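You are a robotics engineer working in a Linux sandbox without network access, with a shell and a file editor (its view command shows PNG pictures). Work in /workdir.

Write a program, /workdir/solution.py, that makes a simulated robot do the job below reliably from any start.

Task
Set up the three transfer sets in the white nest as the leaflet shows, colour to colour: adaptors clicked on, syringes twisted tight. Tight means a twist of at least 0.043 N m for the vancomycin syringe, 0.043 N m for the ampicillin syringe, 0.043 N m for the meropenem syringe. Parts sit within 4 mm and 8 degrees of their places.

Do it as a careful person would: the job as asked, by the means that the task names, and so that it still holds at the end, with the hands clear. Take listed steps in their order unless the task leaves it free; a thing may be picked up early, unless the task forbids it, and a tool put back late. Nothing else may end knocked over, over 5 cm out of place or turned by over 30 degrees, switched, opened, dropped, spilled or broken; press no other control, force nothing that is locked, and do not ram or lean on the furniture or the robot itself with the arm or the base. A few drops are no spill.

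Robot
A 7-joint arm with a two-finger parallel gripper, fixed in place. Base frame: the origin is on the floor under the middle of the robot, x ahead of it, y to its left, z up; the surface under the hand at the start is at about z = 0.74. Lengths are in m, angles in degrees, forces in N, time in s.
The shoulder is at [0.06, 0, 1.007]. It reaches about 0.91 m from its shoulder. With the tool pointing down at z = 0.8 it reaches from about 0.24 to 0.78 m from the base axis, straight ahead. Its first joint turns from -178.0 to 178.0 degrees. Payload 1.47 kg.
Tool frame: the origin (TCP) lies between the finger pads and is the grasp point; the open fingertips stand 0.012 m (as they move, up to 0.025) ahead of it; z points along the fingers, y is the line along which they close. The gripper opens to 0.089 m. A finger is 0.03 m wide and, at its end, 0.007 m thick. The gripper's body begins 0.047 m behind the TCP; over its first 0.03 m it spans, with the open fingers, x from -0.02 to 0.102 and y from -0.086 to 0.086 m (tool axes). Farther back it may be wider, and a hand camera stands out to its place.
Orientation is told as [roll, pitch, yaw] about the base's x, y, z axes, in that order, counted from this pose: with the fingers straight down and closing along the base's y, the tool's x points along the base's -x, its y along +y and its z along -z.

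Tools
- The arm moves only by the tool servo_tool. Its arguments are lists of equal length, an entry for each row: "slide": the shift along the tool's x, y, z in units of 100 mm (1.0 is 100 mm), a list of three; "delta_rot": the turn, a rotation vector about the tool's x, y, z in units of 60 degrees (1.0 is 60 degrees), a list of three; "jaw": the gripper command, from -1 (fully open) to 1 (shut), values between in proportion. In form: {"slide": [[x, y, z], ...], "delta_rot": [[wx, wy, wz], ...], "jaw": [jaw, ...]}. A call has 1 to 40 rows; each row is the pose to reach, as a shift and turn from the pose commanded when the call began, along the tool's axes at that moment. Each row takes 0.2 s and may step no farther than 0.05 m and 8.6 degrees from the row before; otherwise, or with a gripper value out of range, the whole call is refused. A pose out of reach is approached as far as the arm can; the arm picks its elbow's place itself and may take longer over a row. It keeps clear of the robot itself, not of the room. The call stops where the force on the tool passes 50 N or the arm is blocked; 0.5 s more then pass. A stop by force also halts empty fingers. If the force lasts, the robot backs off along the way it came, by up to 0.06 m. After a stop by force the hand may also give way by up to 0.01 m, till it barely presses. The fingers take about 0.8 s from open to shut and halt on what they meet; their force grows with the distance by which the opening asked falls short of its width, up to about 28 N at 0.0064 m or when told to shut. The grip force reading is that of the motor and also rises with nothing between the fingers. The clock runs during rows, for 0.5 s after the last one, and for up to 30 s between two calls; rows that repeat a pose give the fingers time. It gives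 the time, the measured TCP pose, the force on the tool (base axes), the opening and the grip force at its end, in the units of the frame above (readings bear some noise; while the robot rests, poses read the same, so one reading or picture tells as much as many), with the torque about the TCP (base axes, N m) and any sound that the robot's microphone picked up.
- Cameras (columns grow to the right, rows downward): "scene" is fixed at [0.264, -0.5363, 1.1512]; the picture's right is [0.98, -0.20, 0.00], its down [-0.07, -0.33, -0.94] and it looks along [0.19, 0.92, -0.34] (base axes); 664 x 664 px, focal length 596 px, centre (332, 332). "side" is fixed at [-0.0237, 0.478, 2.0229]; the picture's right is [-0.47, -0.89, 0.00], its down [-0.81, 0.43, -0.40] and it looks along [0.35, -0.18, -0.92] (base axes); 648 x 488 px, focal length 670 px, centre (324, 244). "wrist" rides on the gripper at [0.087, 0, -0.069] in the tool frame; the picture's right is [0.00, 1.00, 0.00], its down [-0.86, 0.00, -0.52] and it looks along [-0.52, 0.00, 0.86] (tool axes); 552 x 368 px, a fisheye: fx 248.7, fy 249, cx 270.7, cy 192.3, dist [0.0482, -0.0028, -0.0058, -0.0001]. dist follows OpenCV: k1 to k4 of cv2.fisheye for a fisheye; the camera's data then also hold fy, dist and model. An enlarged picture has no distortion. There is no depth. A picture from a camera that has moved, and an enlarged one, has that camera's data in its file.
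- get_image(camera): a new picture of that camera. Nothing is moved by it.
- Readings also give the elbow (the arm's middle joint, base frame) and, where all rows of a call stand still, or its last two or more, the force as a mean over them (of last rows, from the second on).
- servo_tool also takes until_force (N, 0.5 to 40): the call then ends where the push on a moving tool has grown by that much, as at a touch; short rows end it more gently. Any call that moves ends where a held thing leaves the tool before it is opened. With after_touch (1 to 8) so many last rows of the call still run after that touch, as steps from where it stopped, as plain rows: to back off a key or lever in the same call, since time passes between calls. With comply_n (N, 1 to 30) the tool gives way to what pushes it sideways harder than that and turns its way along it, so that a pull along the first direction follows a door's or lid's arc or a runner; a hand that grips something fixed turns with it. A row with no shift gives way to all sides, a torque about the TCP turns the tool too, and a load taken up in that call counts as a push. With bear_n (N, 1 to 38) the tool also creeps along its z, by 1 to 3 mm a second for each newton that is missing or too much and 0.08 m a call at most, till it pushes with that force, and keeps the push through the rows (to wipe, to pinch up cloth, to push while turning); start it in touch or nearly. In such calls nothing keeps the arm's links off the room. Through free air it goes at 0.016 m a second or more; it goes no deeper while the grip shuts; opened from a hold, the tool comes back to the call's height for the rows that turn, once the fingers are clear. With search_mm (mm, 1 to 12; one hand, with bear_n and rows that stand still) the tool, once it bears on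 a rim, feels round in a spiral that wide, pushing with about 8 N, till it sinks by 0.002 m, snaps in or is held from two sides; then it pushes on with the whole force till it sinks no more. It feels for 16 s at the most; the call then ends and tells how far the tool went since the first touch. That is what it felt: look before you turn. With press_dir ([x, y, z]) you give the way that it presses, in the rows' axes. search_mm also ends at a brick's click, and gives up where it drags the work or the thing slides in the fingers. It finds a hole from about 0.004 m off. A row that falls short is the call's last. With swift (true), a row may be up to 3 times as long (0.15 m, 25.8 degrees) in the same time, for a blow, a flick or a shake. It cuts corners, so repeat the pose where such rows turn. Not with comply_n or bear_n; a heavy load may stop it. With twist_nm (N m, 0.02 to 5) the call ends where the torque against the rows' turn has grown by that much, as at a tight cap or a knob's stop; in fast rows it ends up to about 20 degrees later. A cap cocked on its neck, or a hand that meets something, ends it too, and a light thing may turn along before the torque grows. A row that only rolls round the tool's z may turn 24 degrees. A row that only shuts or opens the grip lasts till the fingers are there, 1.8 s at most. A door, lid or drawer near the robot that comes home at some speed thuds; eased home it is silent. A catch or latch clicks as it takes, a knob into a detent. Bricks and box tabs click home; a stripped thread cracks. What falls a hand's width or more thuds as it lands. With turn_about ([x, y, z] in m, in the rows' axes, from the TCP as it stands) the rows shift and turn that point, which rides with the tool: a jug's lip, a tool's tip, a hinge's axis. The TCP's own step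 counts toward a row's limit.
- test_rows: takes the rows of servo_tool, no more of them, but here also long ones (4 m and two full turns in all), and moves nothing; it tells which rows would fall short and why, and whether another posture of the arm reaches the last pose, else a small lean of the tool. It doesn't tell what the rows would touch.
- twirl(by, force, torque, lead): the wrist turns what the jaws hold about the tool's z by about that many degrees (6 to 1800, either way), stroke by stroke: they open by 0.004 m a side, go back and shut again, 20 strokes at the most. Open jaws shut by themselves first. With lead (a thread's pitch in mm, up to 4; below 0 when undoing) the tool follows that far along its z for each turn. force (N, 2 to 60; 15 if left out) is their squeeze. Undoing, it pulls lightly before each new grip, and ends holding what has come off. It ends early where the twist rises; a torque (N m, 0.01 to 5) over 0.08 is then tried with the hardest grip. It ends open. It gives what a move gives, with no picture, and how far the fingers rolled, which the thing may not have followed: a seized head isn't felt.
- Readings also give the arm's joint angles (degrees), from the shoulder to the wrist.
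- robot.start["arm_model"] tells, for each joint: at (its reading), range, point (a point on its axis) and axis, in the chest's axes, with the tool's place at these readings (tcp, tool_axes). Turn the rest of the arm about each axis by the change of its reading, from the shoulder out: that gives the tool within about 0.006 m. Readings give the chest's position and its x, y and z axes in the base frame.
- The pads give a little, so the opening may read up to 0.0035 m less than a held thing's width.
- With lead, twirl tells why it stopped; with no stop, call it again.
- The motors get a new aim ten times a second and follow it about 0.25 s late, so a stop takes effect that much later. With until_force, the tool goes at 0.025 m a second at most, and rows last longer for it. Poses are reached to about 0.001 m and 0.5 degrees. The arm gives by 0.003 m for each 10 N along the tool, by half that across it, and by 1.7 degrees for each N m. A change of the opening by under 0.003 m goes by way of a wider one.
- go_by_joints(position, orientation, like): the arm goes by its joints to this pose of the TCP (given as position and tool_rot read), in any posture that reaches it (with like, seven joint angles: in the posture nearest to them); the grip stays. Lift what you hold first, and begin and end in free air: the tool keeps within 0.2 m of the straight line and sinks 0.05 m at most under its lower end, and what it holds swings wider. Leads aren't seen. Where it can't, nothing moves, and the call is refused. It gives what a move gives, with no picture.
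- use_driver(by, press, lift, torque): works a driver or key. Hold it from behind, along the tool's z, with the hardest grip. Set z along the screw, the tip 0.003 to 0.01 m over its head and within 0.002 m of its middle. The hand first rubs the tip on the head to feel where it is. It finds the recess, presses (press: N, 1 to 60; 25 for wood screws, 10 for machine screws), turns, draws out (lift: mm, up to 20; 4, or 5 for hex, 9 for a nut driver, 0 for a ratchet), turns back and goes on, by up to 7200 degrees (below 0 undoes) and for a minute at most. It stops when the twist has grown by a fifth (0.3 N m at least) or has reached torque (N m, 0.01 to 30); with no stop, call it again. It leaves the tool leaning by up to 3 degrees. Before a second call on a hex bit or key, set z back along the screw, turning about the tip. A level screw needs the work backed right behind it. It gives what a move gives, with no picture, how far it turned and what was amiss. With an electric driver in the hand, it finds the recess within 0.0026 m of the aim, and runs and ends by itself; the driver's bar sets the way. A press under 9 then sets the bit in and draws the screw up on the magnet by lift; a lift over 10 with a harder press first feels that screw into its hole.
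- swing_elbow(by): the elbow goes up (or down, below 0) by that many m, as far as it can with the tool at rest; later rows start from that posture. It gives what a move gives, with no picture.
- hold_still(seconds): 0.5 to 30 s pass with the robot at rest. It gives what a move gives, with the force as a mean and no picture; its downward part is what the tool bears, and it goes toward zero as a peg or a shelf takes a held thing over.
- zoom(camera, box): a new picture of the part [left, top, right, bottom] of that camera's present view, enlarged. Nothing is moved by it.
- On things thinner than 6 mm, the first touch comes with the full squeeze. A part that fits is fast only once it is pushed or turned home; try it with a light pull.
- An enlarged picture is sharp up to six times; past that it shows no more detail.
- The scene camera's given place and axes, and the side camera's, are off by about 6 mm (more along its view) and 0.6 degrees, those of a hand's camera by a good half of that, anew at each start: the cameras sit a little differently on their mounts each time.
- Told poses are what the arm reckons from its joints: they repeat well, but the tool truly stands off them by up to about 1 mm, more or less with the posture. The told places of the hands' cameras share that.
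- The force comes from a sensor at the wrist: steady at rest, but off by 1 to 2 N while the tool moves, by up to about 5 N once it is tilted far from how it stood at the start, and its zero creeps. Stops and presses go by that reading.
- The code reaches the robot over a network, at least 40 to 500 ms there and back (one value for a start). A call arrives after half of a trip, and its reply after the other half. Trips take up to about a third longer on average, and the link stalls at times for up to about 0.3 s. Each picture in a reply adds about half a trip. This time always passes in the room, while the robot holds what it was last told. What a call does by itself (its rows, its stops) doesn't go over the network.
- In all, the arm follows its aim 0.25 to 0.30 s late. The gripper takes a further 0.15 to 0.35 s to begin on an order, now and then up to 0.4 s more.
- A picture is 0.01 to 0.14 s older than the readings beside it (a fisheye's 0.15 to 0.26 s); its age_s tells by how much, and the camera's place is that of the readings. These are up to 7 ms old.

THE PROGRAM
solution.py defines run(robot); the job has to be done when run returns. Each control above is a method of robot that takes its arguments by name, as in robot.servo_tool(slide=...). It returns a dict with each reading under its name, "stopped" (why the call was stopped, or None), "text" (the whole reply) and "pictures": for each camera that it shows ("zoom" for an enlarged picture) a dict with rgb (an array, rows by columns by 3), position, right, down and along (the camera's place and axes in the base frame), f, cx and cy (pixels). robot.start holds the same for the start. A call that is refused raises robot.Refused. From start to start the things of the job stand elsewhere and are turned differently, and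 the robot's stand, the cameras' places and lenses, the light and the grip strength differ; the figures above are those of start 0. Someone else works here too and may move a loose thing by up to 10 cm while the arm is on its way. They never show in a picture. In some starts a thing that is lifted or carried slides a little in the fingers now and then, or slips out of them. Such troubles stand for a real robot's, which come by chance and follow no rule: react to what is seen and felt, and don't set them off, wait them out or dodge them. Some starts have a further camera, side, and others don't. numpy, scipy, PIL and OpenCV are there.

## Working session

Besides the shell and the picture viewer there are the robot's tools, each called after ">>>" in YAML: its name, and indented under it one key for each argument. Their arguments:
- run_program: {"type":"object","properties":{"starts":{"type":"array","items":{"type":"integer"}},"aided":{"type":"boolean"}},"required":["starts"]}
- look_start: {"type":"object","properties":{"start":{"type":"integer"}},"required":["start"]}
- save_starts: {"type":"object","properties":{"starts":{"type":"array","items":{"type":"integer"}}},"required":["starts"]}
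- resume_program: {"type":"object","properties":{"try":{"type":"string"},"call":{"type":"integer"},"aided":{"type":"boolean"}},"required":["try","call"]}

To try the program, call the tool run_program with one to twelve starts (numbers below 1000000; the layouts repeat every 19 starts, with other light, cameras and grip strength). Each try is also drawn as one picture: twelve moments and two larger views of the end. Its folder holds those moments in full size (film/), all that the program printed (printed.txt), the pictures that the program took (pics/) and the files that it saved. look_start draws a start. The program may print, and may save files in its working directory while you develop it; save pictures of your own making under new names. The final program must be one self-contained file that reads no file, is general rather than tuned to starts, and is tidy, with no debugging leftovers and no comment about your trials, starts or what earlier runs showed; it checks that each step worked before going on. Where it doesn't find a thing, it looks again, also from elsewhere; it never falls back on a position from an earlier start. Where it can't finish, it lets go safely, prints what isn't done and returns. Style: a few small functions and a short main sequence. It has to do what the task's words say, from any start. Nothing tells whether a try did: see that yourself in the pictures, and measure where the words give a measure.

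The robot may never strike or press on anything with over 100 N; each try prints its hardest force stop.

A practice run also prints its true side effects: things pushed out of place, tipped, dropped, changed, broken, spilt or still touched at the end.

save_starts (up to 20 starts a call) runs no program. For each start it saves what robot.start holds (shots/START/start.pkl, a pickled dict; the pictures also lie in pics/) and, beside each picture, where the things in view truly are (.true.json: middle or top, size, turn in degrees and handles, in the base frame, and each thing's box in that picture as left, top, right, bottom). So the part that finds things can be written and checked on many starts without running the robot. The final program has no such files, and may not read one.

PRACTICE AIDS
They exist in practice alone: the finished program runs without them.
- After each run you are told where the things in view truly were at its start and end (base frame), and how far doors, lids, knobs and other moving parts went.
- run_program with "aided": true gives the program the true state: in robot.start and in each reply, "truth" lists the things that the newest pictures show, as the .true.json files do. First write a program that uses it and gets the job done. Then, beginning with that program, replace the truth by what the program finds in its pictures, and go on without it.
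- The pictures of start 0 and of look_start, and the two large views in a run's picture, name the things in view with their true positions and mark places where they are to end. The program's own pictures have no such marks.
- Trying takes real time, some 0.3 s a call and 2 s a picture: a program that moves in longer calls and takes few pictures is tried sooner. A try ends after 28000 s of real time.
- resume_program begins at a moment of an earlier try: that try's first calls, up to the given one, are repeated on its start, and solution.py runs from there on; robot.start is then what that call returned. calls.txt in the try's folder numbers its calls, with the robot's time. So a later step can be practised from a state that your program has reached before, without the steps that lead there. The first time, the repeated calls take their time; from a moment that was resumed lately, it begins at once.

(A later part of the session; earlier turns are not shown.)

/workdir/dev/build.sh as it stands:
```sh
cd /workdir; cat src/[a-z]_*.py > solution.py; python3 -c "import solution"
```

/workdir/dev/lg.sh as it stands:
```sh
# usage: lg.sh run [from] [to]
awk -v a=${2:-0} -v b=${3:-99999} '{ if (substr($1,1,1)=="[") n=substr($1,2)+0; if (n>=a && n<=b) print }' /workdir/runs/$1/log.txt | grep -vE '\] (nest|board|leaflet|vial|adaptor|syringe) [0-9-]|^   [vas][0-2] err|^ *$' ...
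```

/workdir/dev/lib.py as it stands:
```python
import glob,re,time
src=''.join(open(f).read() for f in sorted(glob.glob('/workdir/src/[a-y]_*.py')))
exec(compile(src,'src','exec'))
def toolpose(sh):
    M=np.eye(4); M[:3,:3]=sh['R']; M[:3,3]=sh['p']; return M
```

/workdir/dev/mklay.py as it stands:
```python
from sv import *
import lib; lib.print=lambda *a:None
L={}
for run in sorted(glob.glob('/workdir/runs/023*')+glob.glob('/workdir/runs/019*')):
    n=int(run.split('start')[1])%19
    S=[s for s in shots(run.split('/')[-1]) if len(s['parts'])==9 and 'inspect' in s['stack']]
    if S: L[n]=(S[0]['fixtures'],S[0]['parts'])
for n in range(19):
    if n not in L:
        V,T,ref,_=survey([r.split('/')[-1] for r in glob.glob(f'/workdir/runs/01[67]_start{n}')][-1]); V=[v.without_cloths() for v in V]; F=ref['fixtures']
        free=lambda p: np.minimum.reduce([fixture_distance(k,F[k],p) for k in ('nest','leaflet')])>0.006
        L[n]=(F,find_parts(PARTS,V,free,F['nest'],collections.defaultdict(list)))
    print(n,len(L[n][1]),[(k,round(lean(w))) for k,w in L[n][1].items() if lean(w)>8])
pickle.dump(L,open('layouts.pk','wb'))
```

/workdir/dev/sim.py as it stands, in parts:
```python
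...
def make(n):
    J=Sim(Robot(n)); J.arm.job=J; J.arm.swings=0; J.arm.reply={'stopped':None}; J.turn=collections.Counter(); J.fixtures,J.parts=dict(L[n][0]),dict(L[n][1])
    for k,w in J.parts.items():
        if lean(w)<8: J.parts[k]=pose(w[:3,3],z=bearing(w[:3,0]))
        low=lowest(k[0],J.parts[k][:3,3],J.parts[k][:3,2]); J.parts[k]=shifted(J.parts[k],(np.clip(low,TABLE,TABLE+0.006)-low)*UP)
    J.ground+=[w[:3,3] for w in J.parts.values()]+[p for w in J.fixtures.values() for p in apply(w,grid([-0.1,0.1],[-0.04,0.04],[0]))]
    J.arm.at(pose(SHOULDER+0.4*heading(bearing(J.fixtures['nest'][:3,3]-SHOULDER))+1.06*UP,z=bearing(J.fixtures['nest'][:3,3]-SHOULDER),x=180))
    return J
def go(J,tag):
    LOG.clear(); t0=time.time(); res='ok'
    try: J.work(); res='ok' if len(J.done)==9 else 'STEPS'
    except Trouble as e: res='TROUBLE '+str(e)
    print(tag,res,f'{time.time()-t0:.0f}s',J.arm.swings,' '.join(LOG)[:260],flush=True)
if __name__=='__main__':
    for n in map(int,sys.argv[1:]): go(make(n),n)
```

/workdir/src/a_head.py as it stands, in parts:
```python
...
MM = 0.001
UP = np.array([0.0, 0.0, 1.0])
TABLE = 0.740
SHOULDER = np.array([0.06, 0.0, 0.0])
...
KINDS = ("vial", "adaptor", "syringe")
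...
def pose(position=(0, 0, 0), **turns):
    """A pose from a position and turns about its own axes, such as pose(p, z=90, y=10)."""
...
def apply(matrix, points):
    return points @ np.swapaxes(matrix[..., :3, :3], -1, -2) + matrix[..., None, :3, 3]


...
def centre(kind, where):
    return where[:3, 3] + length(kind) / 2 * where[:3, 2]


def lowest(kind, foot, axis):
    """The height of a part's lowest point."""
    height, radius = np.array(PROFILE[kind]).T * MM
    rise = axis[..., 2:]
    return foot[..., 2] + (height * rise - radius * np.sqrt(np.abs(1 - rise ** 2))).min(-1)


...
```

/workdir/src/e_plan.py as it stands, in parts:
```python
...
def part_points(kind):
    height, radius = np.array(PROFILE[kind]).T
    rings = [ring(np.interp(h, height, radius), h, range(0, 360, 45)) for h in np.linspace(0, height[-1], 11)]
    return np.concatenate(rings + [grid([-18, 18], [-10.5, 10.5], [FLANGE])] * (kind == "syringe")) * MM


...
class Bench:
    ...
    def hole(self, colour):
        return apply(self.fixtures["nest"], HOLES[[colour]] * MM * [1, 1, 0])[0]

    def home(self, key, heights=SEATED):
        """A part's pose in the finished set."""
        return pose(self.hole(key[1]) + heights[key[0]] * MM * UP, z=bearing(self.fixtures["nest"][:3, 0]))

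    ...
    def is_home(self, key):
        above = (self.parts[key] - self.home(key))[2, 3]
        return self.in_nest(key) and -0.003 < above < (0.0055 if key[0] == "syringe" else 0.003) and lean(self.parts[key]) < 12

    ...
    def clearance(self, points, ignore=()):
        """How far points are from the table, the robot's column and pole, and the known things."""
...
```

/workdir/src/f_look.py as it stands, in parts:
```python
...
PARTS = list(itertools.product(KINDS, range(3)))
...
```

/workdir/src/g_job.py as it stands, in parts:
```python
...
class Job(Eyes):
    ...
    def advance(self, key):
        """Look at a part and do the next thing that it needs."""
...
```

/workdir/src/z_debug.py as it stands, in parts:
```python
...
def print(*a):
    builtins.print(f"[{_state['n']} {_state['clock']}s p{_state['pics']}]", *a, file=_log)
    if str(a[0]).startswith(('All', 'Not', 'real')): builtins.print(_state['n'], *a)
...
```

```bash
cd /workdir/dev; export OMP_NUM_THREADS=1 OPENBLAS_NUM_THREADS=1; python3 - <<'E'
s=open('mklay.py').read()
i=s.index('for n in range(19):'); s=s[:i]+"pickle.dump(L,open('layouts.pk','wb')); print(sorted(L))\n"
s=s.replace("sorted(glob.glob('/workdir/runs/023*')+glob.glob('/workdir/runs/019*'))","sorted(r for r in glob.glob('/workdir/runs/0*') if int(r.split('/')[-1][:3]) in (19,23) or int(r.split('/')[-1][:3])>=27)")
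open('mklay.py','w').write(s)
E
python3 mklay.py; (timeout 500 python3 sim.py 0 1 2 3 4 5 6 7 8 > /tmp/o0 2>&1 & timeout 500 python3 sim.py 9 10 11 12 13 14 15 16 > /tmp/o1 2>&1; wait); cat /tmp/o0 /tmp/o1
```

```text
[0, 1, 2, 3, 4, 5, 6, 7, 8, 9, 10, 11, 12, 13, 14, 15, 16]
0 ok 26s 87 v2:0 v1:0 v0:0 a0:0 a1:0 a2:10 s2:0 ~30 ~154 ~26 ~154 ~26 ~154 ~26 s0:20 ~30 ~154 ~26 ~154 ~26 ~154 ~26 s1:30 ~49 ~131 ~154 ~26 ~154 ~26
1 ok 31s 92 v0:15 v1:0 v2:0 a0:0 a1:10 a2:0 s0:10 ~124 ~41 ~154 !reach ~26 ~154 !reach ~26 s1:10 ~169 ~11 ~94 ~86 ~94 ~86 s2:0 ~135 ~180 ~180 ~180
2 ok 27s 83 v0:0 v2:0 v1:15 a0:0 a2:0 a1:0 s2:0 ~105 ~180 ~180 ~180 s1:0 ~135 ~180 ~180 ~180 s0:10 ~150 ~180 ~180 ~180
3 ok 27s 86 v1:0 v2:30 v0:45 a1:0 a0:0 a2:0 s0:0 ~105 ~180 ~180 ~180 s2:0 ~120 ~180 ~180 ~180 s1:0 ~135 ~180 ~180 ~180
4 ok 28s 84 v2:0 v0:0 v1:0 a1:0 a0:0 a2:0 s0:0 ~90 ~180 ~180 ~180 s2:0 ~105 ~180 ~180 ~180 s1:0 ~135 ~180 ~180 ~180
5 ok 32s 88 v2:0 v0:0 v1:0 a0:0 a2:0 a1:0 s0:0 ~135 ~180 ~180 ~180 s1:0 ~135 ~180 ~180 ~180 s2:0 ~135 ~180 ~180 ~180
6 ok 26s 88 v1:0 v0:0 v2:15 a0:0 a1:0 a2:10 s2:0 ~15 ~169 ~11 ~169 ~11 ~169 ~11 s0:0 ~15 ~169 ~11 ~169 ~11 ~169 ~11 s1:0 ~15 ~169 ~11 ~169 ~11 ~169 ~11
7 ok 29s 86 v2:0 v0:0 v1:0 a2:0 a1:0 a0:0 s0:0 ~120 ~180 ~180 ~180 s2:0 ~105 ~180 ~180 ~180 s1:0 ~135 ~180 ~180 ~180
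8 TROUBLE the blue syringe can't be reached 36s 74 v1:0 v2:0 v0:90 park v0:30 a0:0 a1:0 a2:0 s2:0 ~165 ~180 ~180 s1:10 ~180 ~180 ~180
9 ok 25s 87 v0:15 v1:0 v2:0 a0:10 a1:0 a2:0 s0:10 ~34 ~116 ~94 ~86 ~94 ~86 ~94 ~86 s2:0 ~165 ~180 ~180 s1:0 ~165 ~180 ~180
10 ok 27s 85 v0:0 v2:0 v1:15 a0:0 a1:0 a2:20 s1:0 ~135 ~180 ~180 ~180 s0:0 ~150 ~180 ~180 ~180 s2:0 ~135 ~180 ~180 ~180
11 ok 27s 82 v0:0 v2:0 v1:0 a1:0 a0:0 a2:0 s1:0 ~105 ~180 ~180 ~180 s2:10 ~135 ~180 ~180 ~180 s0:0 ~135 ~180 ~180 ~180
12 ok 26s 84 v0:0 v1:0 v2:45 a0:0 a2:0 a1:20 s0:0 ~150 ~180 ~180 ~180 s1:0 ~150 ~180 ~180 ~180 s2:0 ~150 ~180 ~180 ~180
13 ok 33s 90 v0:0 v1:0 v2:0 a2:0 a0:0 s2:70 park a1:0 s2:0 ~90 ~180 ~180 ~180 s0:0 ~75 ~180 ~180 ~180 s1:0 ~135 ~180 ~180 ~180
14 ok 45s 119 v2:0 v1:15 s0:0 park v0:60 park v0:30 a0:10 a1:0 a2:0 s0:10 ~49 ~124 !reach ~7 ~79 ~94 !reach ~7 ~79 ~94 !reach ~7 s2:0 ~15 ~169 ~11 ~169 ~11 ~169 ~11 s1:0 ~15 ~169 ~11 ~169 ~11 ~169 ~11
15 TROUBLE the green syringe can't be reached 21s 70 v2:0 v0:0 v1:15 a1:0 a2:20 a0:20 s2:0 ~105 ~180 ~180 ~180 s0:60 ~0 ~90 ~180 ~180 ~180
16 ok 29s 90 v2:0 v1:0 v0:0 a2:0 a1:0 a0:0 s1:0 ~15 ~169 ~11 ~169 ~11 ~169 ~11 s2:0 ~15 ~169 ~11 ~169 ~11 ~169 ~11 s0:0 ~15 ~169 ~11 ~169 ~11 ~169 ~11
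```

```bash
cd /workdir/dev; export OMP_NUM_THREADS=1 OPENBLAS_NUM_THREADS=1; cat > sim2.py <<'E'
from sim import *
def drop(n,seed):
    rng=np.random.default_rng(seed); J=make(n); kind=KINDS[seed%3]; key=(kind,int(rng.integers(3)))
    for k in PARTS:
        if KINDS.index(k[0])<KINDS.index(kind) or (k[0]==kind and k!=key and rng.random()<0.5):
            J.parts[k]=J.home(k); J.done.add(k); J.tightened[k]=1
    a,b=J.parts.pop(key)[:3,3],J.hole(key[1])
    for _ in range(300):
        p=a+(b-a)*rng.random()+rng.normal(size=3)*0.05; t={'vial':90,'adaptor':rng.choice([107,107,0]),'syringe':89}[kind]
        W=pose(z=rng.uniform(0,360),y=t)@pose(z=90); W[:3,3]=p*[1,1,0]-centre(kind,W)*[1,1,0]
        W[2,3]+=TABLE-lowest(kind,W[:3,3],W[:3,2])
        if J.clearance(apply(W,part_points(kind))+0.001*UP).min()>-0.002 and np.linalg.norm((p-SHOULDER)[:2])>0.3: break
    J.parts[key]=W
    for k in PARTS:
        if k!=key and k not in J.done and KINDS.index(k[0])>=KINDS.index(kind): pass
    def work():
        while key not in J.done and J.steps<12 and not J.is_home(key):
            J.steps+=1; J.advance(key)
        if J.is_home(key): J.done=set(PARTS)
    J.work=work
    go(J,f'{n} {seed} {key} at {centre(kind,W)[:2]} lean {t} gap {J.clearance(apply(W,part_points(kind))*[1,1,0]+0.76*UP,[key]).clip(0,0.02).min()/MM:.0f}')
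if __name__=='__main__':
    for seed in range(int(sys.argv[1]),int(sys.argv[2])): drop(sorted(L)[seed//3%len(L)],seed)
E
nohup python3 sim2.py 0 153 > /tmp/s2.txt 2>&1 &
cd ..; sh dev/build.sh
```

```text
(no output)
```

>>> run_program:
  starts: [30,31,32,33,34,35,36,37,21,28,27,20]
  aided: true

```text
start 30: the program ran to its end; ended at 735 s after 457 calls; force stops 0; side effects: none; picture: runs/027_start30/film.png
truly, at the start (base frame, m): vial nest middle [0.456, 0.408, 0.755], turned 146.0 degrees; open vancomycin vial middle [0.117, 0.366, 0.776], turned 179.0 degrees; open ampicillin vial middle [0.081, 0.712, 0.776], turned 36.0 degrees; open meropenem vial middle [0.018, 0.475, 0.776], turned 31.0 degrees; blue vial adaptor middle [0.356, 0.56, 0.758], turned 48.0 degrees; vancomycin syringe middle [0.013, 0.541, 0.797], turned -180.0 degrees; green vial adaptor middle [0.301, 0.409, 0.758], turned 18.0 degrees; ampicillin syringe middle [0.264, 0.526, 0.803], turned -5.0 degrees; red vial adaptor middle [0.195, 0.433, 0.764], turned -76.0 degrees; meropenem syringe middle [-0.006, 0.6, 0.797], turned 103.0 degrees; transfer set board middle [0.175, 0.52, 0.763], turned 0.0 degrees
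truly, at the end (base frame, m): vial nest middle [0.456, 0.408, 0.755], turned 146.0 degrees; open vancomycin vial middle [0.515, 0.362, 0.787], turned 101.0 degrees; open ampicillin vial middle [0.453, 0.404, 0.787], turned -65.0 degrees; open meropenem vial middle [0.39, 0.446, 0.787], turned -93.0 degrees; blue vial adaptor middle [0.515, 0.362, 0.832], turned -16.0 degrees; vancomycin syringe middle [0.515, 0.362, 0.9], turned -34.0 degrees; green vial adaptor middle [0.453, 0.404, 0.832], turned 0.0 degrees; ampicillin syringe middle [0.452, 0.404, 0.9], turned -34.0 degrees; red vial adaptor middle [0.39, 0.446, 0.832], turned -168.0 degrees; meropenem syringe middle [0.391, 0.446, 0.9], turned -34.0 degrees; transfer set board middle [0.175, 0.52, 0.763], turned 0.0 degrees
457 All three sets are fitted and tight.
457 real 1210 cpu 75

start 31: the program ran to its end; ended at 242 s after 141 calls; force stops 0; side effects: none; picture: runs/027_start31/film.png
truly, at the start (base frame, m): vial nest middle [0.616, 0.088, 0.755], turned -113.0 degrees; open vancomycin vial middle [0.469, 0.191, 0.776], turned 12.0 degrees; open ampicillin vial middle [0.631, 0.294, 0.779], turned -164.0 degrees; open meropenem vial middle [0.658, 0.602, 0.776], turned 112.0 degrees; blue vial adaptor middle [0.423, 0.46, 0.758], turned -65.0 degrees; vancomycin syringe middle [0.569, 0.263, 0.797], turned 97.0 degrees; green vial adaptor middle [0.554, 0.573, 0.758], turned 142.0 degrees; ampicillin syringe middle [0.397, 0.292, 0.797], turned 11.0 degrees; red vial adaptor middle [0.515, 0.367, 0.764], turned 21.0 degrees; meropenem syringe middle [0.413, 0.349, 0.797], turned 118.0 degrees; transfer set board middle [0.57, 0.425, 0.763], turned -90.0 degrees
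truly, at the end (base frame, m): vial nest middle [0.616, 0.088, 0.755], turned -113.0 degrees; open vancomycin vial middle [0.65, 0.155, 0.787], turned 20.0 degrees; open ampicillin vial middle [0.622, 0.086, 0.787], turned 174.0 degrees; open meropenem vial middle [0.469, -0.022, 0.761], turned -59.0 degrees; blue vial adaptor middle [0.423, 0.46, 0.758], turned -65.0 degrees; vancomycin syringe middle [0.569, 0.263, 0.797], turned 97.0 degrees; green vial adaptor middle [0.554, 0.573, 0.758], turned 142.0 degrees; ampicillin syringe middle [0.397, 0.292, 0.797], turned 11.0 degrees; red vial adaptor middle [0.515, 0.367, 0.764], turned 21.0 degrees; meropenem syringe middle [0.413, 0.349, 0.797], turned 118.0 degrees; transfer batch leaflet middle [0.818, 0.233, 0.873], turned -91.0 degrees
134 Not done: red vial, blue adaptor, green adaptor, red adaptor, blue syringe, green syringe, red syringe
134 real 432 cpu 46

start 32: the program ran to its end; ended at 974 s after 503 calls; force stops 0; side effects: none; picture: runs/027_start32/film.png
truly, at the start (base frame, m): vial nest middle [0.691, 0.005, 0.755], turned 123.0 degrees; open vancomycin vial middle [0.441, 0.298, 0.782], turned -127.0 degrees; open ampicillin vial middle [0.391, 0.379, 0.776], turned 4.0 degrees; open meropenem vial middle [0.49, 0.153, 0.782], turned -42.0 degrees; blue vial adaptor middle [0.384, 0.162, 0.758], turned 87.0 degrees; vancomycin syringe middle [0.451, 0.425, 0.797], turned 53.0 degrees; green vial adaptor middle [0.608, 0.385, 0.758], turned -163.0 degrees; ampicillin syringe middle [0.334, 0.309, 0.797], turned -157.0 degrees; red vial adaptor middle [0.541, 0.197, 0.764], turned 7.0 degrees; meropenem syringe middle [0.616, 0.327, 0.779], turned 28.0 degrees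; transfer set board middle [0.491, 0.244, 0.763], turned -45.0 degrees; transfer batch leaflet middle [0.84, 0.248, 0.873], turned -49.0 degrees
truly, at the end (base frame, m): vial nest middle [0.691, 0.005, 0.755], turned 123.0 degrees; open vancomycin vial middle [0.727, -0.061, 0.787], turned 60.0 degrees; open ampicillin vial middle [0.686, 0.001, 0.787], turned 103.0 degrees; open meropenem vial middle [0.645, 0.064, 0.787], turned -140.0 degrees; blue vial adaptor middle [0.727, -0.061, 0.832], turned -75.0 degrees; vancomycin syringe middle [0.727, -0.061, 0.9], turned 123.0 degrees; green vial adaptor middle [0.686, 0.001, 0.832], turned -115.0 degrees; ampicillin syringe middle [0.686, 0.001, 0.9], turned -57.0 degrees; red vial adaptor middle [0.645, 0.064, 0.832], turned -94.0 degrees; meropenem syringe middle [0.645, 0.065, 0.9], turned 123.0 degrees; transfer set board middle [0.491, 0.244, 0.763], turned -45.0 degrees
503 All three sets are fitted and tight.
503 real 1469 cpu 94

start 33: the program ran to its end; ended at 999 s after 597 calls; force stops 0; side effects: none; picture: runs/027_start33/film.png
truly, at the start (base frame, m): vial nest middle [0.496, 0.473, 0.755], turned -121.0 degrees; open vancomycin vial middle [0.002, 0.407, 0.78], turned -134.0 degrees; open ampicillin vial middle [0.084, 0.729, 0.776], turned 139.0 degrees; open meropenem vial middle [0.189, 0.329, 0.776], turned 97.0 degrees; blue vial adaptor middle [0.317, 0.308, 0.758], turned 156.0 degrees; vancomycin syringe middle [0.336, 0.432, 0.797], turned -51.0 degrees; green vial adaptor middle [-0.01, 0.611, 0.758], turned 102.0 degrees; ampicillin syringe middle [0.078, 0.335, 0.797], turned 177.0 degrees; red vial adaptor middle [0.272, 0.565, 0.758],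 turned 128.0 degrees; meropenem syringe middle [0.348, 0.561, 0.797], turned -7.0 degrees; transfer set board middle [0.125, 0.47, 0.763], turned 0.0 degrees
truly, at the end (base frame, m): vial nest middle [0.496, 0.473, 0.755], turned -121.0 degrees; open vancomycin vial middle [0.54, 0.534, 0.787], turned 60.0 degrees; open ampicillin vial middle [0.501, 0.471, 0.787], turned -3.0 degrees; open meropenem vial middle [0.464, 0.405, 0.787], turned -18.0 degrees; blue vial adaptor middle [0.54, 0.534, 0.832], turned 66.0 degrees; vancomycin syringe middle [0.541, 0.534, 0.9], turned 60.0 degrees; green vial adaptor middle [0.501, 0.471, 0.832], turned -48.0 degrees; ampicillin syringe middle [0.501, 0.471, 0.9], turned 60.0 degrees; red vial adaptor middle [0.464, 0.405, 0.832], turned -81.0 degrees; meropenem syringe middle [0.464, 0.405, 0.9], turned -120.0 degrees
597 All three sets are fitted and tight.
597 real 1577 cpu 79

start 34: the program ran to its end; ended at 1056 s after 603 calls; force stops 0; side effects: none; picture: runs/027_start34/film.png
truly, at the start (base frame, m): vial nest middle [0.69, -0.04, 0.755], turned -90.0 degrees; open vancomycin vial middle [0.6, -0.042, 0.776], turned -108.0 degrees; open ampicillin vial middle [0.766, -0.069, 0.776], turned 0.0 degrees; open meropenem vial middle [0.529, 0.302, 0.776], turned 76.0 degrees; blue vial adaptor middle [0.596, 0.015, 0.758], turned -30.0 degrees; vancomycin syringe middle [0.881, 0.294, 0.797], turned 125.0 degrees; green vial adaptor middle [0.64, 0.406, 0.758], turned 167.0 degrees; ampicillin syringe middle [0.623, 0.047, 0.754], turned 107.0 degrees; red vial adaptor middle [0.765, 0.383, 0.758], turned -59.0 degrees; meropenem syringe middle [0.532, 0.23, 0.797], turned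 -116.0 degrees
truly, at the end (base frame, m): vial nest middle [0.69, -0.04, 0.755], turned -90.0 degrees; open vancomycin vial middle [0.697, 0.036, 0.787], turned -167.0 degrees; open ampicillin vial middle [0.697, -0.04, 0.787], turned 155.0 degrees; open meropenem vial middle [0.696, -0.115, 0.787], turned -13.0 degrees; blue vial adaptor middle [0.697, 0.036, 0.832], turned -90.0 degrees; vancomycin syringe middle [0.697, 0.035, 0.9], turned -90.0 degrees; green vial adaptor middle [0.697, -0.04, 0.832], turned -26.0 degrees; ampicillin syringe middle [0.697, -0.04, 0.9], turned -90.0 degrees; red vial adaptor middle [0.696, -0.115, 0.832], turned -119.0 degrees; meropenem syringe middle [0.696, -0.115, 0.9], turned 90.0 degrees
603 All three sets are fitted and tight.
603 real 1695 cpu 102

start 35: the program ran to its end; ended at 1176 s after 552 calls; force stops 0; side effects: none; picture: runs/027_start35/film.png
truly, at the start (base frame, m): vial nest middle [0.597, 0.15, 0.755], turned 35.0 degrees; open vancomycin vial middle [0.466, 0.328, 0.78], turned 163.0 degrees; open ampicillin vial middle [0.495, 0.194, 0.776], turned 143.0 degrees; open meropenem vial middle [0.255, 0.409, 0.782], turned -117.0 degrees; blue vial adaptor middle [0.554, 0.323, 0.758], turned -15.0 degrees; vancomycin syringe middle [0.248, 0.499, 0.797], turned -122.0 degrees; green vial adaptor middle [0.436, 0.558, 0.758], turned -122.0 degrees; ampicillin syringe middle [0.403, 0.175, 0.797], turned -120.0 degrees; red vial adaptor middle [0.358, 0.572, 0.758], turned -13.0 degrees; meropenem syringe middle [0.327, 0.275, 0.803], turned -70.0 degrees; transfer set board middle [0.35, 0.385, 0.763], turned -45.0 degrees
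truly, at the end (base frame, m): vial nest middle [0.597, 0.15, 0.755], turned 35.0 degrees; open vancomycin vial middle [0.533, 0.113, 0.787], turned 6.0 degrees; open ampicillin vial middle [0.594, 0.156, 0.787], turned 33.0 degrees; open meropenem vial middle [0.655, 0.199, 0.787], turned 104.0 degrees; blue vial adaptor middle [0.533, 0.113, 0.832], turned -101.0 degrees; vancomycin syringe middle [0.533, 0.113, 0.9], turned 35.0 degrees; green vial adaptor middle [0.594, 0.156, 0.832], turned 86.0 degrees; ampicillin syringe middle [0.594, 0.156, 0.9], turned 36.0 degrees; red vial adaptor middle [0.655, 0.199, 0.832], turned -159.0 degrees; meropenem syringe middle [0.655, 0.199, 0.9], turned 35.0 degrees; transfer batch leaflet middle [0.689, 0.398, 0.873], turned -47.0 degrees; transfer set board middle [0.35, 0.385, 0.763], turned -45.0 degrees
552 All three sets are fitted and tight.
552 real 1687 cpu 77

start 36: the program ran to its end; ended at 1005 s after 590 calls; force stops 0; side effects: none; picture: runs/027_start36/film.png
truly, at the start (base frame, m): vial nest middle [0.522, -0.001, 0.755], turned 97.0 degrees; open vancomycin vial middle [0.361, 0.373, 0.776], turned -45.0 degrees; open ampicillin vial middle [0.404, 0.23, 0.78], turned 59.0 degrees; open meropenem vial middle [0.601, 0.159, 0.761], turned -169.0 degrees; blue vial adaptor middle [0.414, 0.471, 0.758], turned 2.0 degrees; vancomycin syringe middle [0.619, 0.076, 0.797], turned 159.0 degrees; green vial adaptor middle [0.415, 0.153, 0.758], turned -98.0 degrees; ampicillin syringe middle [0.408, 0.091, 0.797], turned -11.0 degrees; red vial adaptor middle [0.586, 0.486, 0.758], turned -105.0 degrees; meropenem syringe middle [0.491, 0.335, 0.803], turned -173.0 degrees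; transfer set board middle [0.52, 0.326, 0.763], turned -90.0 degrees; transfer batch leaflet middle [0.77, 0.1, 0.873], turned -90.0 degrees
truly, at the end (base frame, m): vial nest middle [0.522, -0.001, 0.755], turned 97.0 degrees; open vancomycin vial middle [0.525, -0.075, 0.787], turned -141.0 degrees; open ampicillin vial middle [0.516, -0.001, 0.787], turned 9.0 degrees; open meropenem vial middle [0.507, 0.073, 0.787], turned -27.0 degrees; blue vial adaptor middle [0.525, -0.075, 0.832], turned -111.0 degrees; vancomycin syringe middle [0.525, -0.076, 0.9], turned 97.0 degrees; green vial adaptor middle [0.516, -0.001, 0.832], turned 178.0 degrees; ampicillin syringe middle [0.516, -0.002, 0.9], turned -83.0 degrees; red vial adaptor middle [0.507, 0.073, 0.832], turned 6.0 degrees; meropenem syringe middle [0.507, 0.072, 0.9], turned -82.0 degrees; transfer batch leaflet middle [0.77, 0.1, 0.873], turned -90.0 degrees
590 All three sets are fitted and tight.
590 real 1560 cpu 114

start 37: the program ran to its end; ended at 1061 s after 596 calls; force stops 0; side effects: none; picture: runs/027_start37/film.png
truly, at the start (base frame, m): vial nest middle [0.351, 0.326, 0.755], turned -126.0 degrees; open vancomycin vial middle [-0.014, 0.696, 0.776], turned 169.0 degrees; open ampicillin vial middle [0.282, 0.501, 0.776], turned 120.0 degrees; open meropenem vial middle [-0.032, 0.582, 0.776], turned -158.0 degrees; blue vial adaptor middle [0.246, 0.37, 0.758], turned 6.0 degrees; vancomycin syringe middle [0.116, 0.656, 0.804], turned 40.0 degrees; green vial adaptor middle [0.208, 0.414, 0.758], turned 108.0 degrees; ampicillin syringe middle [0.195, 0.78, 0.75], turned -15.0 degrees; red vial adaptor middle [0.062, 0.482, 0.758], turned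 104.0 degrees; meropenem syringe middle [0.023, 0.521, 0.797], turned -165.0 degrees; transfer set board middle [0.138, 0.597, 0.763], turned -45.0 degrees
truly, at the end (base frame, m): vial nest middle [0.351, 0.326, 0.755], turned -126.0 degrees; open vancomycin vial middle [0.4, 0.385, 0.787], turned 3.0 degrees; open ampicillin vial middle [0.357, 0.323, 0.787], turned 14.0 degrees; open meropenem vial middle [0.313, 0.262, 0.787], turned 53.0 degrees; blue vial adaptor middle [0.4, 0.385, 0.832], turned -135.0 degrees; vancomycin syringe middle [0.401, 0.385, 0.9], turned -125.0 degrees; green vial adaptor middle [0.357, 0.323, 0.832], turned -2.0 degrees; ampicillin syringe middle [0.357, 0.324, 0.9], turned -125.0 degrees; red vial adaptor middle [0.313, 0.262, 0.832], turned 100.0 degrees; meropenem syringe middle [0.313, 0.262, 0.9], turned 55.0 degrees; transfer batch leaflet middle [0.473, 0.598, 0.873], turned -40.0 degrees
596 All three sets are fitted and tight.
596 real 1707 cpu 101

start 21: the program ran to its end; ended at 878 s after 467 calls; force stops 0; side effects: none; picture: runs/027_start21/film.png
truly, at the start (base frame, m): vial nest middle [0.559, -0.311, 0.755], turned -119.0 degrees; open vancomycin vial middle [0.426, 0.189, 0.776], turned -98.0 degrees; open ampicillin vial middle [0.74, 0.082, 0.776], turned 124.0 degrees; open meropenem vial middle [0.497, -0.126, 0.776], turned -178.0 degrees; blue vial adaptor middle [0.383, 0.128, 0.758], turned 87.0 degrees; vancomycin syringe middle [0.638, -0.011, 0.797], turned 146.0 degrees; green vial adaptor middle [0.561, 0.005, 0.764], turned -23.0 degrees; ampicillin syringe middle [0.514, 0.208, 0.797], turned -42.0 degrees; red vial adaptor middle [0.467, 0.054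, 0.764], turned -84.0 degrees; meropenem syringe middle [0.402, -0.192, 0.797], turned 133.0 degrees; transfer batch leaflet middle [0.77, -0.2, 0.873], turned -90.0 degrees; transfer set board middle [0.52, 0.025, 0.763], turned -90.0 degrees
truly, at the end (base frame, m): vial nest middle [0.559, -0.311, 0.755], turned -119.0 degrees; open vancomycin vial middle [0.601, -0.248, 0.787], turned 145.0 degrees; open ampicillin vial middle [0.565, -0.313, 0.787], turned -99.0 degrees; open meropenem vial middle [0.528, -0.379, 0.787], turned 154.0 degrees; blue vial adaptor middle [0.601, -0.248, 0.832], turned -18.0 degrees; vancomycin syringe middle [0.601, -0.249, 0.9], turned 61.0 degrees; green vial adaptor middle [0.565, -0.314, 0.832], turned -127.0 degrees; ampicillin syringe middle [0.564, -0.314, 0.9], turned -119.0 degrees; red vial adaptor middle [0.528, -0.379, 0.832], turned -141.0 degrees; meropenem syringe middle [0.528, -0.38, 0.9], turned 61.0 degrees
467 All three sets are fitted and tight.
467 real 1390 cpu 72

start 28: the program ran to its end; ended at 883 s after 530 calls; force stops 0; side effects: none; picture: runs/027_start28/film.png
truly, at the start (base frame, m): vial nest middle [0.715, 0.017, 0.755], turned -141.0 degrees; open vancomycin vial middle [0.342, 0.343, 0.776], turned 127.0 degrees; open ampicillin vial middle [0.497, 0.115, 0.782], turned 53.0 degrees; open meropenem vial middle [0.509, 0.29, 0.782], turned -55.0 degrees; blue vial adaptor middle [0.52, 0.523, 0.758], turned -23.0 degrees; vancomycin syringe middle [0.664, 0.219, 0.797], turned 113.0 degrees; green vial adaptor middle [0.277, 0.234, 0.758], turned -112.0 degrees; ampicillin syringe middle [0.55, 0.386, 0.797], turned 116.0 degrees; red vial adaptor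 middle [0.54, 0.066, 0.758], turned 130.0 degrees; meropenem syringe middle [0.452, 0.187, 0.803], turned -61.0 degrees; transfer set board middle [0.492, 0.244, 0.763], turned -45.0 degrees
truly, at the end (base frame, m): vial nest middle [0.715, 0.017, 0.755], turned -141.0 degrees; open vancomycin vial middle [0.777, 0.06, 0.787], turned 32.0 degrees; open ampicillin vial middle [0.719, 0.011, 0.787], turned -14.0 degrees; open meropenem vial middle [0.661, -0.034, 0.787], turned -149.0 degrees; blue vial adaptor middle [0.777, 0.06, 0.832], turned -134.0 degrees; vancomycin syringe middle [0.778, 0.059, 0.9], turned 39.0 degrees; green vial adaptor middle [0.719, 0.011, 0.832], turned 121.0 degrees; ampicillin syringe middle [0.719, 0.011, 0.9], turned -141.0 degrees; red vial adaptor middle [0.661, -0.034, 0.832], turned 49.0 degrees; meropenem syringe middle [0.661, -0.035, 0.9], turned -141.0 degrees; transfer set board middle [0.492, 0.244, 0.763], turned -45.0 degrees
530 All three sets are fitted and tight.
530 real 1409 cpu 74

start 27: the program ran to its end; ended at 891 s after 499 calls; force stops 0; side effects: none; picture: runs/027_start27/film.png
truly, at the start (base frame, m): vial nest middle [0.578, 0.062, 0.755], turned -140.0 degrees; open vancomycin vial middle [0.33, 0.183, 0.761], turned -50.0 degrees; open ampicillin vial middle [0.446, 0.426, 0.776], turned 170.0 degrees; open meropenem vial middle [0.356, 0.343, 0.776], turned -164.0 degrees; blue vial adaptor middle [0.552, 0.197, 0.764], turned -138.0 degrees; vancomycin syringe middle [0.486, 0.117, 0.803], turned -57.0 degrees; green vial adaptor middle [0.531, 0.4, 0.758], turned -142.0 degrees; ampicillin syringe middle [0.774, 0.063, 0.797], turned -2.0 degrees; red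 vial adaptor middle [0.726, -0.03, 0.758], turned 56.0 degrees; meropenem syringe middle [0.417, 0.277, 0.803], turned -24.0 degrees; transfer set board middle [0.491, 0.244, 0.763], turned -45.0 degrees
truly, at the end (base frame, m): vial nest middle [0.578, 0.062, 0.755], turned -140.0 degrees; open vancomycin vial middle [0.64, 0.106, 0.787], turned -97.0 degrees; open ampicillin vial middle [0.582, 0.057, 0.787], turned 49.0 degrees; open meropenem vial middle [0.525, 0.009, 0.787], turned 27.0 degrees; blue vial adaptor middle [0.64, 0.106, 0.832], turned 111.0 degrees; vancomycin syringe middle [0.64, 0.106, 0.9], turned -139.0 degrees; green vial adaptor middle [0.582, 0.057, 0.832], turned 93.0 degrees; ampicillin syringe middle [0.582, 0.057, 0.9], turned -140.0 degrees; red vial adaptor middle [0.525, 0.009, 0.832], turned -25.0 degrees; meropenem syringe middle [0.525, 0.009, 0.9], turned -140.0 degrees; transfer set board middle [0.491, 0.244, 0.763], turned -45.0 degrees
499 All three sets are fitted and tight.
499 real 1399 cpu 96

start 20: the program ran to its end; ended at 1293 s after 723 calls; force stops 0; side effects: none; picture: runs/027_start20/film.png
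truly, at the start (base frame, m): vial nest middle [0.728, 0.012, 0.755], turned -101.0 degrees; open vancomycin vial middle [0.406, 0.124, 0.776], turned -52.0 degrees; open ampicillin vial middle [0.567, 0.092, 0.776], turned 103.0 degrees; open meropenem vial middle [0.355, 0.243, 0.782], turned 65.0 degrees; blue vial adaptor middle [0.461, 0.419, 0.758], turned -135.0 degrees; vancomycin syringe middle [0.447, 0.083, 0.797], turned 20.0 degrees; green vial adaptor middle [0.61, 0.447, 0.758], turned 99.0 degrees; ampicillin syringe middle [0.398, 0.402, 0.797], turned 43.0 degrees; red vial adaptor middle [0.525, -0.02, 0.758], turned -158.0 degrees; meropenem syringe middle [0.513, 0.378, 0.797], turned 19.0 degrees; transfer set board middle [0.491, 0.244, 0.763], turned -45.0 degrees
truly, at the end (base frame, m): vial nest middle [0.728, 0.012, 0.755], turned -101.0 degrees; open vancomycin vial middle [0.748, 0.085, 0.787], turned -150.0 degrees; open ampicillin vial middle [0.734, 0.012, 0.787], turned 52.0 degrees; open meropenem vial middle [0.72, -0.062, 0.787], turned -30.0 degrees; blue vial adaptor middle [0.749, 0.085, 0.832], turned -134.0 degrees; vancomycin syringe middle [0.749, 0.085, 0.901], turned 79.0 degrees; green vial adaptor middle [0.734, 0.012, 0.832], turned 148.0 degrees; ampicillin syringe middle [0.734, 0.011, 0.9], turned -101.0 degrees; red vial adaptor middle [0.72, -0.062, 0.832], turned 81.0 degrees; meropenem syringe middle [0.72, -0.063, 0.9], turned -101.0 degrees; transfer set board middle [0.491, 0.244, 0.763], turned -45.0 degrees
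723 All three sets are fitted and tight.
723 real 2151 cpu 161
```

```bash
cd /workdir; sh dev/lg.sh 027_start31 95 200 | cut -c1-260 | grep -v "^$" | head -40; grep REFUSED runs/027_start31/log.txt | cut -c1-330
```

```text
96 p28 TAKEN v1 err [0.4 0.7 -0.2] lean 9.4/9 w 0.0416 held [0.0002 0. 0.056] 180.0
101 p29 in hand 0.85 [-0.2 0.1 0.1] 359.9
101 p29 HOLD v1 err [0.2 0.3 0.1] lean 0.2/0 q [8.3 25.4 0.4 101.7 -0.1 53. -12.4]
105 p30 touch gap 5.6468e-05
116 p34 nest votes 1019 1002 1097 [0.2 -0.3]
116 p34 backing ('vial', 1) 0.81
116 p34 INSPECT v1 err [1.2 -0.1 0.3] lean 0.1/0
122 p36 backing ('vial', 2) 0.77
122 p36 INSPECT v2 err [0.5 0.4 0.8] lean 0.3/0
122 p36 grasp ('vial', 2) 1.91 (45, 0.042)
126 p37 hover 0.68
130 p37 TAKEN v2 err [0.2 0.5 0.5] lean 0.5/0 w 0.042 held [-0.0309 0. 0.0436] 134.9
131 p37 REFUSED go_by_joints it found no way there; nothing moved {'position': array([0.584, 0.018, 0.854]), 'orientation': array([0. , 45.058, 174.901]), 'like': array([-1.266, 11.635, 0. 
131 p37 Looking again: it found no way there; nothing moved.
131 p37 REFUSED go_by_joints it found no way there; nothing moved {'position': array([0.531, 0.183, 0.853]), 'orientation': array([0. , 45.058, -165.]), 'like': array([28.133, 12.278, 0. , 
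131 p37 Looking again: it found no way there; nothing moved.
131 p37 REFUSED go_by_joints it found no way there; nothing moved {'position': array([0.531, 0.183, 0.853]), 'orientation': array([0. , 45.058, -165.]), 'like': array([28.133, 12.278, 0. , 
131 p37 Looking again: it found no way there; nothing moved.
131 p37 REFUSED go_by_joints it found no way there; nothing moved {'position': array([0.531, 0.183, 0.853]), 'orientation': array([0. , 45.058, -165.]), 'like': array([28.133, 12.278, 0. , 
131 p37 Looking again: it found no way there; nothing moved.
131 p37 REFUSED go_by_joints it found no way there; nothing moved {'position': array([0.531, 0.183, 0.853]), 'orientation': array([0. , 45.058, -165.]), 'like': array([28.133, 12.278, 0. , 
131 p37 Looking again: it found no way there; nothing moved.
131 p37 REFUSED go_by_joints it found no way there; nothing moved {'position': array([0.531, 0.183, 0.853]), 'orientation': array([0. , 45.058, -165.]), 'like': array([28.133, 12.278, 0. , 
131 p37 Looking again: it found no way there; nothing moved.
131 p37 REFUSED go_by_joints it found no way there; nothing moved {'position': array([0.531, 0.183, 0.853]), 'orientation': array([0. , 45.058, -165.]), 'like': array([28.133, 12.278, 0. , 
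134 p37 Not done: red vial, blue adaptor, green adaptor, red adaptor, blue syringe, green syringe, red syringe
134 p37 real 432 cpu 46
[131 211.9s p37]      REFUSED go_by_joints it found no way there; nothing moved {'position': array([0.584, 0.018, 0.854]), 'orientation': array([  0.   ,  45.058, 174.901]), 'like': array([  -1.266,   11.635,    0.   ,  127.554, -147.084,    4.981,  149.9  ])} from [  2.9 -11.   -3.7 112.   -0.9  79.1 150.6] [ 0.4821 -0.0096  1.
[131 211.9s p37]      REFUSED go_by_joints it found no way there; nothing moved {'position': array([0.531, 0.183, 0.853]), 'orientation': array([   0.   ,   45.058, -165.   ]), 'like': array([ 28.133,  12.278,   0.   , 151.865,  18.904, -29.796,  -7.186])} from [  2.9 -11.   -3.7 112.   -0.9  79.1 150.6] [ 0.4821 -0.0096  1.068 
[131 211.9s p37]      REFUSED go_by_joints it found no way there; nothing moved {'position': array([0.531, 0.183, 0.853]), 'orientation': array([   0.   ,   45.058, -165.   ]), 'like': array([ 28.133,  12.278,   0.   , 151.865,  18.904, -29.796,  -7.186])} from [  2.9 -11.   -3.7 112.   -0.9  79.1 150.6] [ 0.4821 -0.0096  1.068 
[131 211.9s p37]      REFUSED go_by_joints it found no way there; nothing moved {'position': array([0.531, 0.183, 0.853]), 'orientation': array([   0.   ,   45.058, -165.   ]), 'like': array([ 28.133,  12.278,   0.   , 151.865,  18.904, -29.796,  -7.186])} from [  2.9 -11.   -3.7 112.   -0.9  79.1 150.6] [ 0.4821 -0.0096  1.068 
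[131 211.9s p37]      REFUSED go_by_joints it found no way there; nothing moved {'position': array([0.531, 0.183, 0.853]), 'orientation': array([   0.   ,   45.058, -165.   ]), 'like': array([ 28.133,  12.278,   0.   , 151.865,  18.904, -29.796,  -7.186])} from [  2.9 -11.   -3.7 112.   -0.9  79.1 150.6] [ 0.4821 -0.0096  1.068 
[131 211.9s p37]      REFUSED go_by_joints it found no way there; nothing moved {'position': array([0.531, 0.183, 0.853]), 'orientation': array([   0.   ,   45.058, -165.   ]), 'like': array([ 28.133,  12.278,   0.   , 151.865,  18.904, -29.796,  -7.186])} from [  2.9 -11.   -3.7 112.   -0.9  79.1 150.6] [ 0.4821 -0.0096  1.068 
[131 211.9s p37]      REFUSED go_by_joints it found no way there; nothing moved {'position': array([0.531, 0.183, 0.853]), 'orientation': array([   0.   ,   45.058, -165.   ]), 'like': array([ 28.133,  12.278,   0.   , 151.865,  18.904, -29.796,  -7.186])} from [  2.9 -11.   -3.7 112.   -0.9  79.1 150.6] [ 0.4821 -0.0096  1.068 
```

```bash
cd /workdir; cat > dev/ev.sh <<'E'
# notable events of runs
for r in "$@"; do echo == $r; sh /workdir/dev/lg.sh $r | grep -E 'Looking|REFUSED|TEXT|thud|crash|search gap|caught|no hold|NOT TAKEN|PARKED|moved nest|left the|backing .* 0\.[0-5]|hover 0\.[0-4]|hover -|in hand 0\.[0-3]|touch gap (-0.00[2-9]|-0.0[1-9]|0.00[2-9]|0.0[1-9])|grasp .* (inf|[1-9][0-9]\.)|click None|stopped in' | awk '!(/moved nest/ && $1<60)' | cut -c1-${W:-150}; done
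E
sh dev/ev.sh $(cd runs; ls -d 027_* | grep -v start31)
```

```text
== 027_start20
64 p19 Looking again: the blue vial can't be seated as it is held.
65 p19 * go_by_joints the held thing left the tool; the commanded pose is now the measured one None [0.4, 0.6, 1.4] 
65 p19 Looking again: the arm did not arrive (the held thing left the tool; the commanded pose is now the measured one).
113 p35 moved nest err [1.4 1.1] yaw -0.1 at [0.728 0.012]
123 p38 moved nest err [1.3 -0.9] yaw -0.1 at [0.728 0.012]
389 p103 TEXT joint angles: [22.5, 63.1, -35.3, 20.7, 11.4, 97.4, 82.9] | out of reach, approached as far as the arm can: row 4 (row 4: the arm is str
433 p113 touch gap 0.0028
433 p113 TEXT mean force: [-2.33, 1.23, 7.92] | joint angles: [-3.4, 43.6, 1.2, 59.4, 9.4, 75.5, -83.1] | the tool went since the first touch: [-0.000
435 p113 search gap 0.0009 [0.0009 -0.0005]
508 p123 backing ('syringe', 2) 0.13
514 p125 backing ('syringe', 2) 0.07
514 p125 Looking again: the red syringe is not where it was thought to be.
571 p144 moved nest err [1.7 0.7] yaw -0.3 at [0.728 0.012]
581 p147 moved nest err [1.3 -0.8] yaw -0.1 at [0.728 0.012]
599 p153 grasp ('syringe', 2) 20.95 (110, 0.021)
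618 p155 PARKED
632 p158 * servo_tool stopped in row 8: the force on the tool changed by as much as was asked; the commanded pose now lies on the ro None [0.4, 0.0, 0
646 p161 TEXT mean force: [0.02, 0.2, 5.9] | joint angles: [-11.4, 20.7, 1.1, 118.2, 140.4, 34.1, 25.8] | the tool went since the first touch: [-0.000
648 p161 search gap 0.0009 [0.0006 0.0002]
== 027_start21
241 p65 in hand 0.26 [0.2 0.3 -0.2] -0.0
== 027_start27
133 p38 grasp ('vial', 0) 17.04 (90, 0.042)
148 p41 in hand 0.37 [0.3 0.4 -0.2] -0.0
155 p41 PARKED
== 027_start28
== 027_start30
204 p56 in hand 0.39 [0.1 -0.1 0.3] -0.0
== 027_start32
56 p18 backing ('syringe', 2) 0.4
62 p20 backing ('syringe', 2) 0.54
417 p102 backing ('syringe', 2) 0.53
== 027_start33
77 p22 touch gap 0.0174
77 p22 TEXT mean force: [-0.88, -1.4, 2.08] | joint angles: [47.1, 47.7, 1.6, 77.8, -3.1, 39.6, 5.1] | the tool went since the first touch: [-0.001, -
78 p22 * servo_tool stopped in row 3: it sank and bears again, or is held from two sides; the commanded pose is now the measured o None [0.0, 0.0, -0.
78 p22 search gap 0.0006 [-0.0005 -0.0008]
307 p80 moved nest err [1.8 -1.3] yaw 0.7 at [0.496 0.473]
315 p80 TEXT joint angles: [63.0, 62.2, -32.5, 23.8, 10.0, 91.2, 72.5] | out of reach, approached as far as the arm can: row 4 (row 4: the arm is stre
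371 p80 TEXT joint angles: [61.4, 62.8, -25.3, 21.0, 2.8, 92.7, 74.1] | out of reach, approached as far as the arm can: row 4 (row 4: the arm is stret
425 p93 moved nest err [0.7 -1.1] yaw 0.7 at [0.496 0.473]
588 p114 moved nest err [1.8 -1.5] yaw 0.7 at [0.496 0.473]
596 p118 moved nest err [0.4 -0.9] yaw 0.7 at [0.496 0.473]
== 027_start34
173 p48 hover 0.0
186 p52 backing ('adaptor', 1) 0.36
186 p52 Looking again: the green adaptor is not where it was thought to be.
224 p65 moved nest err [0.9 -0.5] yaw -0.3 at [0.69 -0.04]
234 p68 moved nest err [0.2 -0.2] yaw -0.1 at [0.69 -0.04]
441 p118 touch gap 0.0050
441 p118 TEXT mean force: [-0.26, -1.35, 5.14] | joint angles: [2.5, 27.2, 0.5, 131.5, -160.7, 70.1, -7.2] | the tool went since the first touch: [0.0
443 p118 search gap 0.0049 [0.0014 -0.0003]
448 p120 caught 0.1422 0.2736
== 027_start35
== 027_start36
101 p30 hover 0.0
108 p32 backing ('vial', 1) 0.12
114 p34 backing ('vial', 1) 0.25
114 p34 Looking again: the green vial is not where it was thought to be.
152 p47 moved nest err [-0.7 0.1] yaw 0.1 at [0.522 -0.001]
162 p50 moved nest err [-0.6 -0.6] yaw 0.1 at [0.522 -0.001]
217 p65 grasp ('vial', 2) 16.89 (90, 0.042)
234 p67 PARKED
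== 027_start37
464 p101 grasp ('syringe', 1) 20.79 (110, 0.021)
469 p102 hover 0.48
481 p103 PARKED
```

```bash
wc -l /tmp/s2.txt; grep -c " ok " /tmp/s2.txt; grep -v " ok " /tmp/s2.txt | cut -c1-200 | head -50
```

```text
153 /tmp/s2.txt
131
6 19 ('adaptor', 1) at [0.403 0.499] lean 107 gap 7 TROUBLE the green adaptor can't be reached 25s 27 s0:0 park s2:0 park a0:0 park
8 25 ('adaptor', 1) at [0.635 0.346] lean 107 gap 0 TROUBLE the green adaptor can't be reached 2s 5 
10 30 ('vial', 0) at [0.605 0.219] lean 90 gap 0 TROUBLE the blue vial can't be reached 15s 15 a2:20 park a2:0 park
10 31 ('adaptor', 1) at [0.52  0.182] lean 107 gap 9 TROUBLE the green adaptor can't be reached 6s 9 s1:0 park
11 34 ('adaptor', 0) at [0.442 0.499] lean 107 gap 2 TROUBLE the blue adaptor can't be reached 38s 21 a1:0 park s1:0 park
15 47 ('syringe', 0) at [0.844 0.315] lean 89 gap 14 TROUBLE the blue syringe can't be reached 1s 3 
16 49 ('adaptor', 0) at [0.546 0.196] lean 107 gap 11 TROUBLE the blue adaptor can't be reached 9s 10 s1:0 park
3 61 ('adaptor', 1) at [0.422 0.386] lean 107 gap 10 STEPS 104s 95 a2:0 park s0:0 park s0:0 park s0:0 park s0:0 park s0:0 park s0:0 park s0:0 park s0:0 park s0:0 park s0:0 park s0:0 park
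10 82 ('adaptor', 2) at [0.522 0.197] lean 107 gap 12 STEPS 66s 77 s1:0 park a0:0 park a0:0 park a0:0 park a0:0 park a0:0 park a0:0 park a0:0 park a0:0 park a0:0 park a0:0 park a0:0 park
11 84 ('vial', 1) at [0.145 0.681] lean 90 gap 2 TROUBLE the green vial can't be reached 36s 30 s2:10 park s0:0 park s1:0 park
12 87 ('vial', 1) at [0.684 0.063] lean 90 gap 7 TROUBLE the green vial can't be reached 2s 2 
12 89 ('syringe', 2) at [0.423 0.305] lean 89 gap 1 TROUBLE there is no clear way for the arm 3s 2 
15 97 ('adaptor', 0) at [ 0.631 -0.012] lean 0 gap 0 TROUBLE the blue adaptor can't be reached 6s 3 
16 99 ('vial', 2) at [0.556 0.288] lean 90 gap 0 TROUBLE the red vial can't be reached 22s 20 v0:0 park v1:0 park s1:0 park
2 108 ('vial', 0) at [ 0.557 -0.172] lean 90 gap 4 STEPS 86s 106 s2:0 park s2:0 park s2:0 park s2:0 park s2:0 park s2:0 park s2:0 park s2:0 park s2:0 park s2:0 park s2:0 park s2:0 park
2 109 ('adaptor', 1) at [ 0.599 -0.081] lean 107 gap 5 TROUBLE the green adaptor can't be reached 17s 16 s0:10 park a2:0 park
3 111 ('vial', 1) at [0.381 0.493] lean 90 gap 3 STEPS 109s 87 s0:0 park a2:20 park s2:0 park s1:0 park s1:0 park s1:0 park s1:0 park s1:0 park s1:0 park s1:0 park s1:0 park s1:0 park
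6 120 ('vial', 0) at [0.376 0.459] lean 90 gap 9 STEPS 83s 98 a1:0 park s0:0 park a0:0 park s2:10 park s2:10 park s2:10 park s2:10 park s2:10 park s2:10 park s2:10 park s2:10 park s2:10 park
7 123 ('vial', 0) at [0.626 0.238] lean 90 gap 7 TROUBLE the blue vial can't be reached 10s 10 a1:0 park
11 135 ('vial', 1) at [0.493 0.471] lean 90 gap 9 TROUBLE the green vial can't be reached 11s 9 a0:0 park
12 138 ('vial', 1) at [0.555 0.132] lean 90 gap 9 STEPS 72s 82 v0:0 park s0:0 park s0:0 park s0:0 park s0:0 park s0:0 park s0:0 park s0:0 park s0:0 park s0:0 park s0:0 park s0:0 park
15 149 ('syringe', 0) at [0.794 0.146] lean 89 gap 9 TROUBLE the blue syringe can't be reached 1s 3 
```

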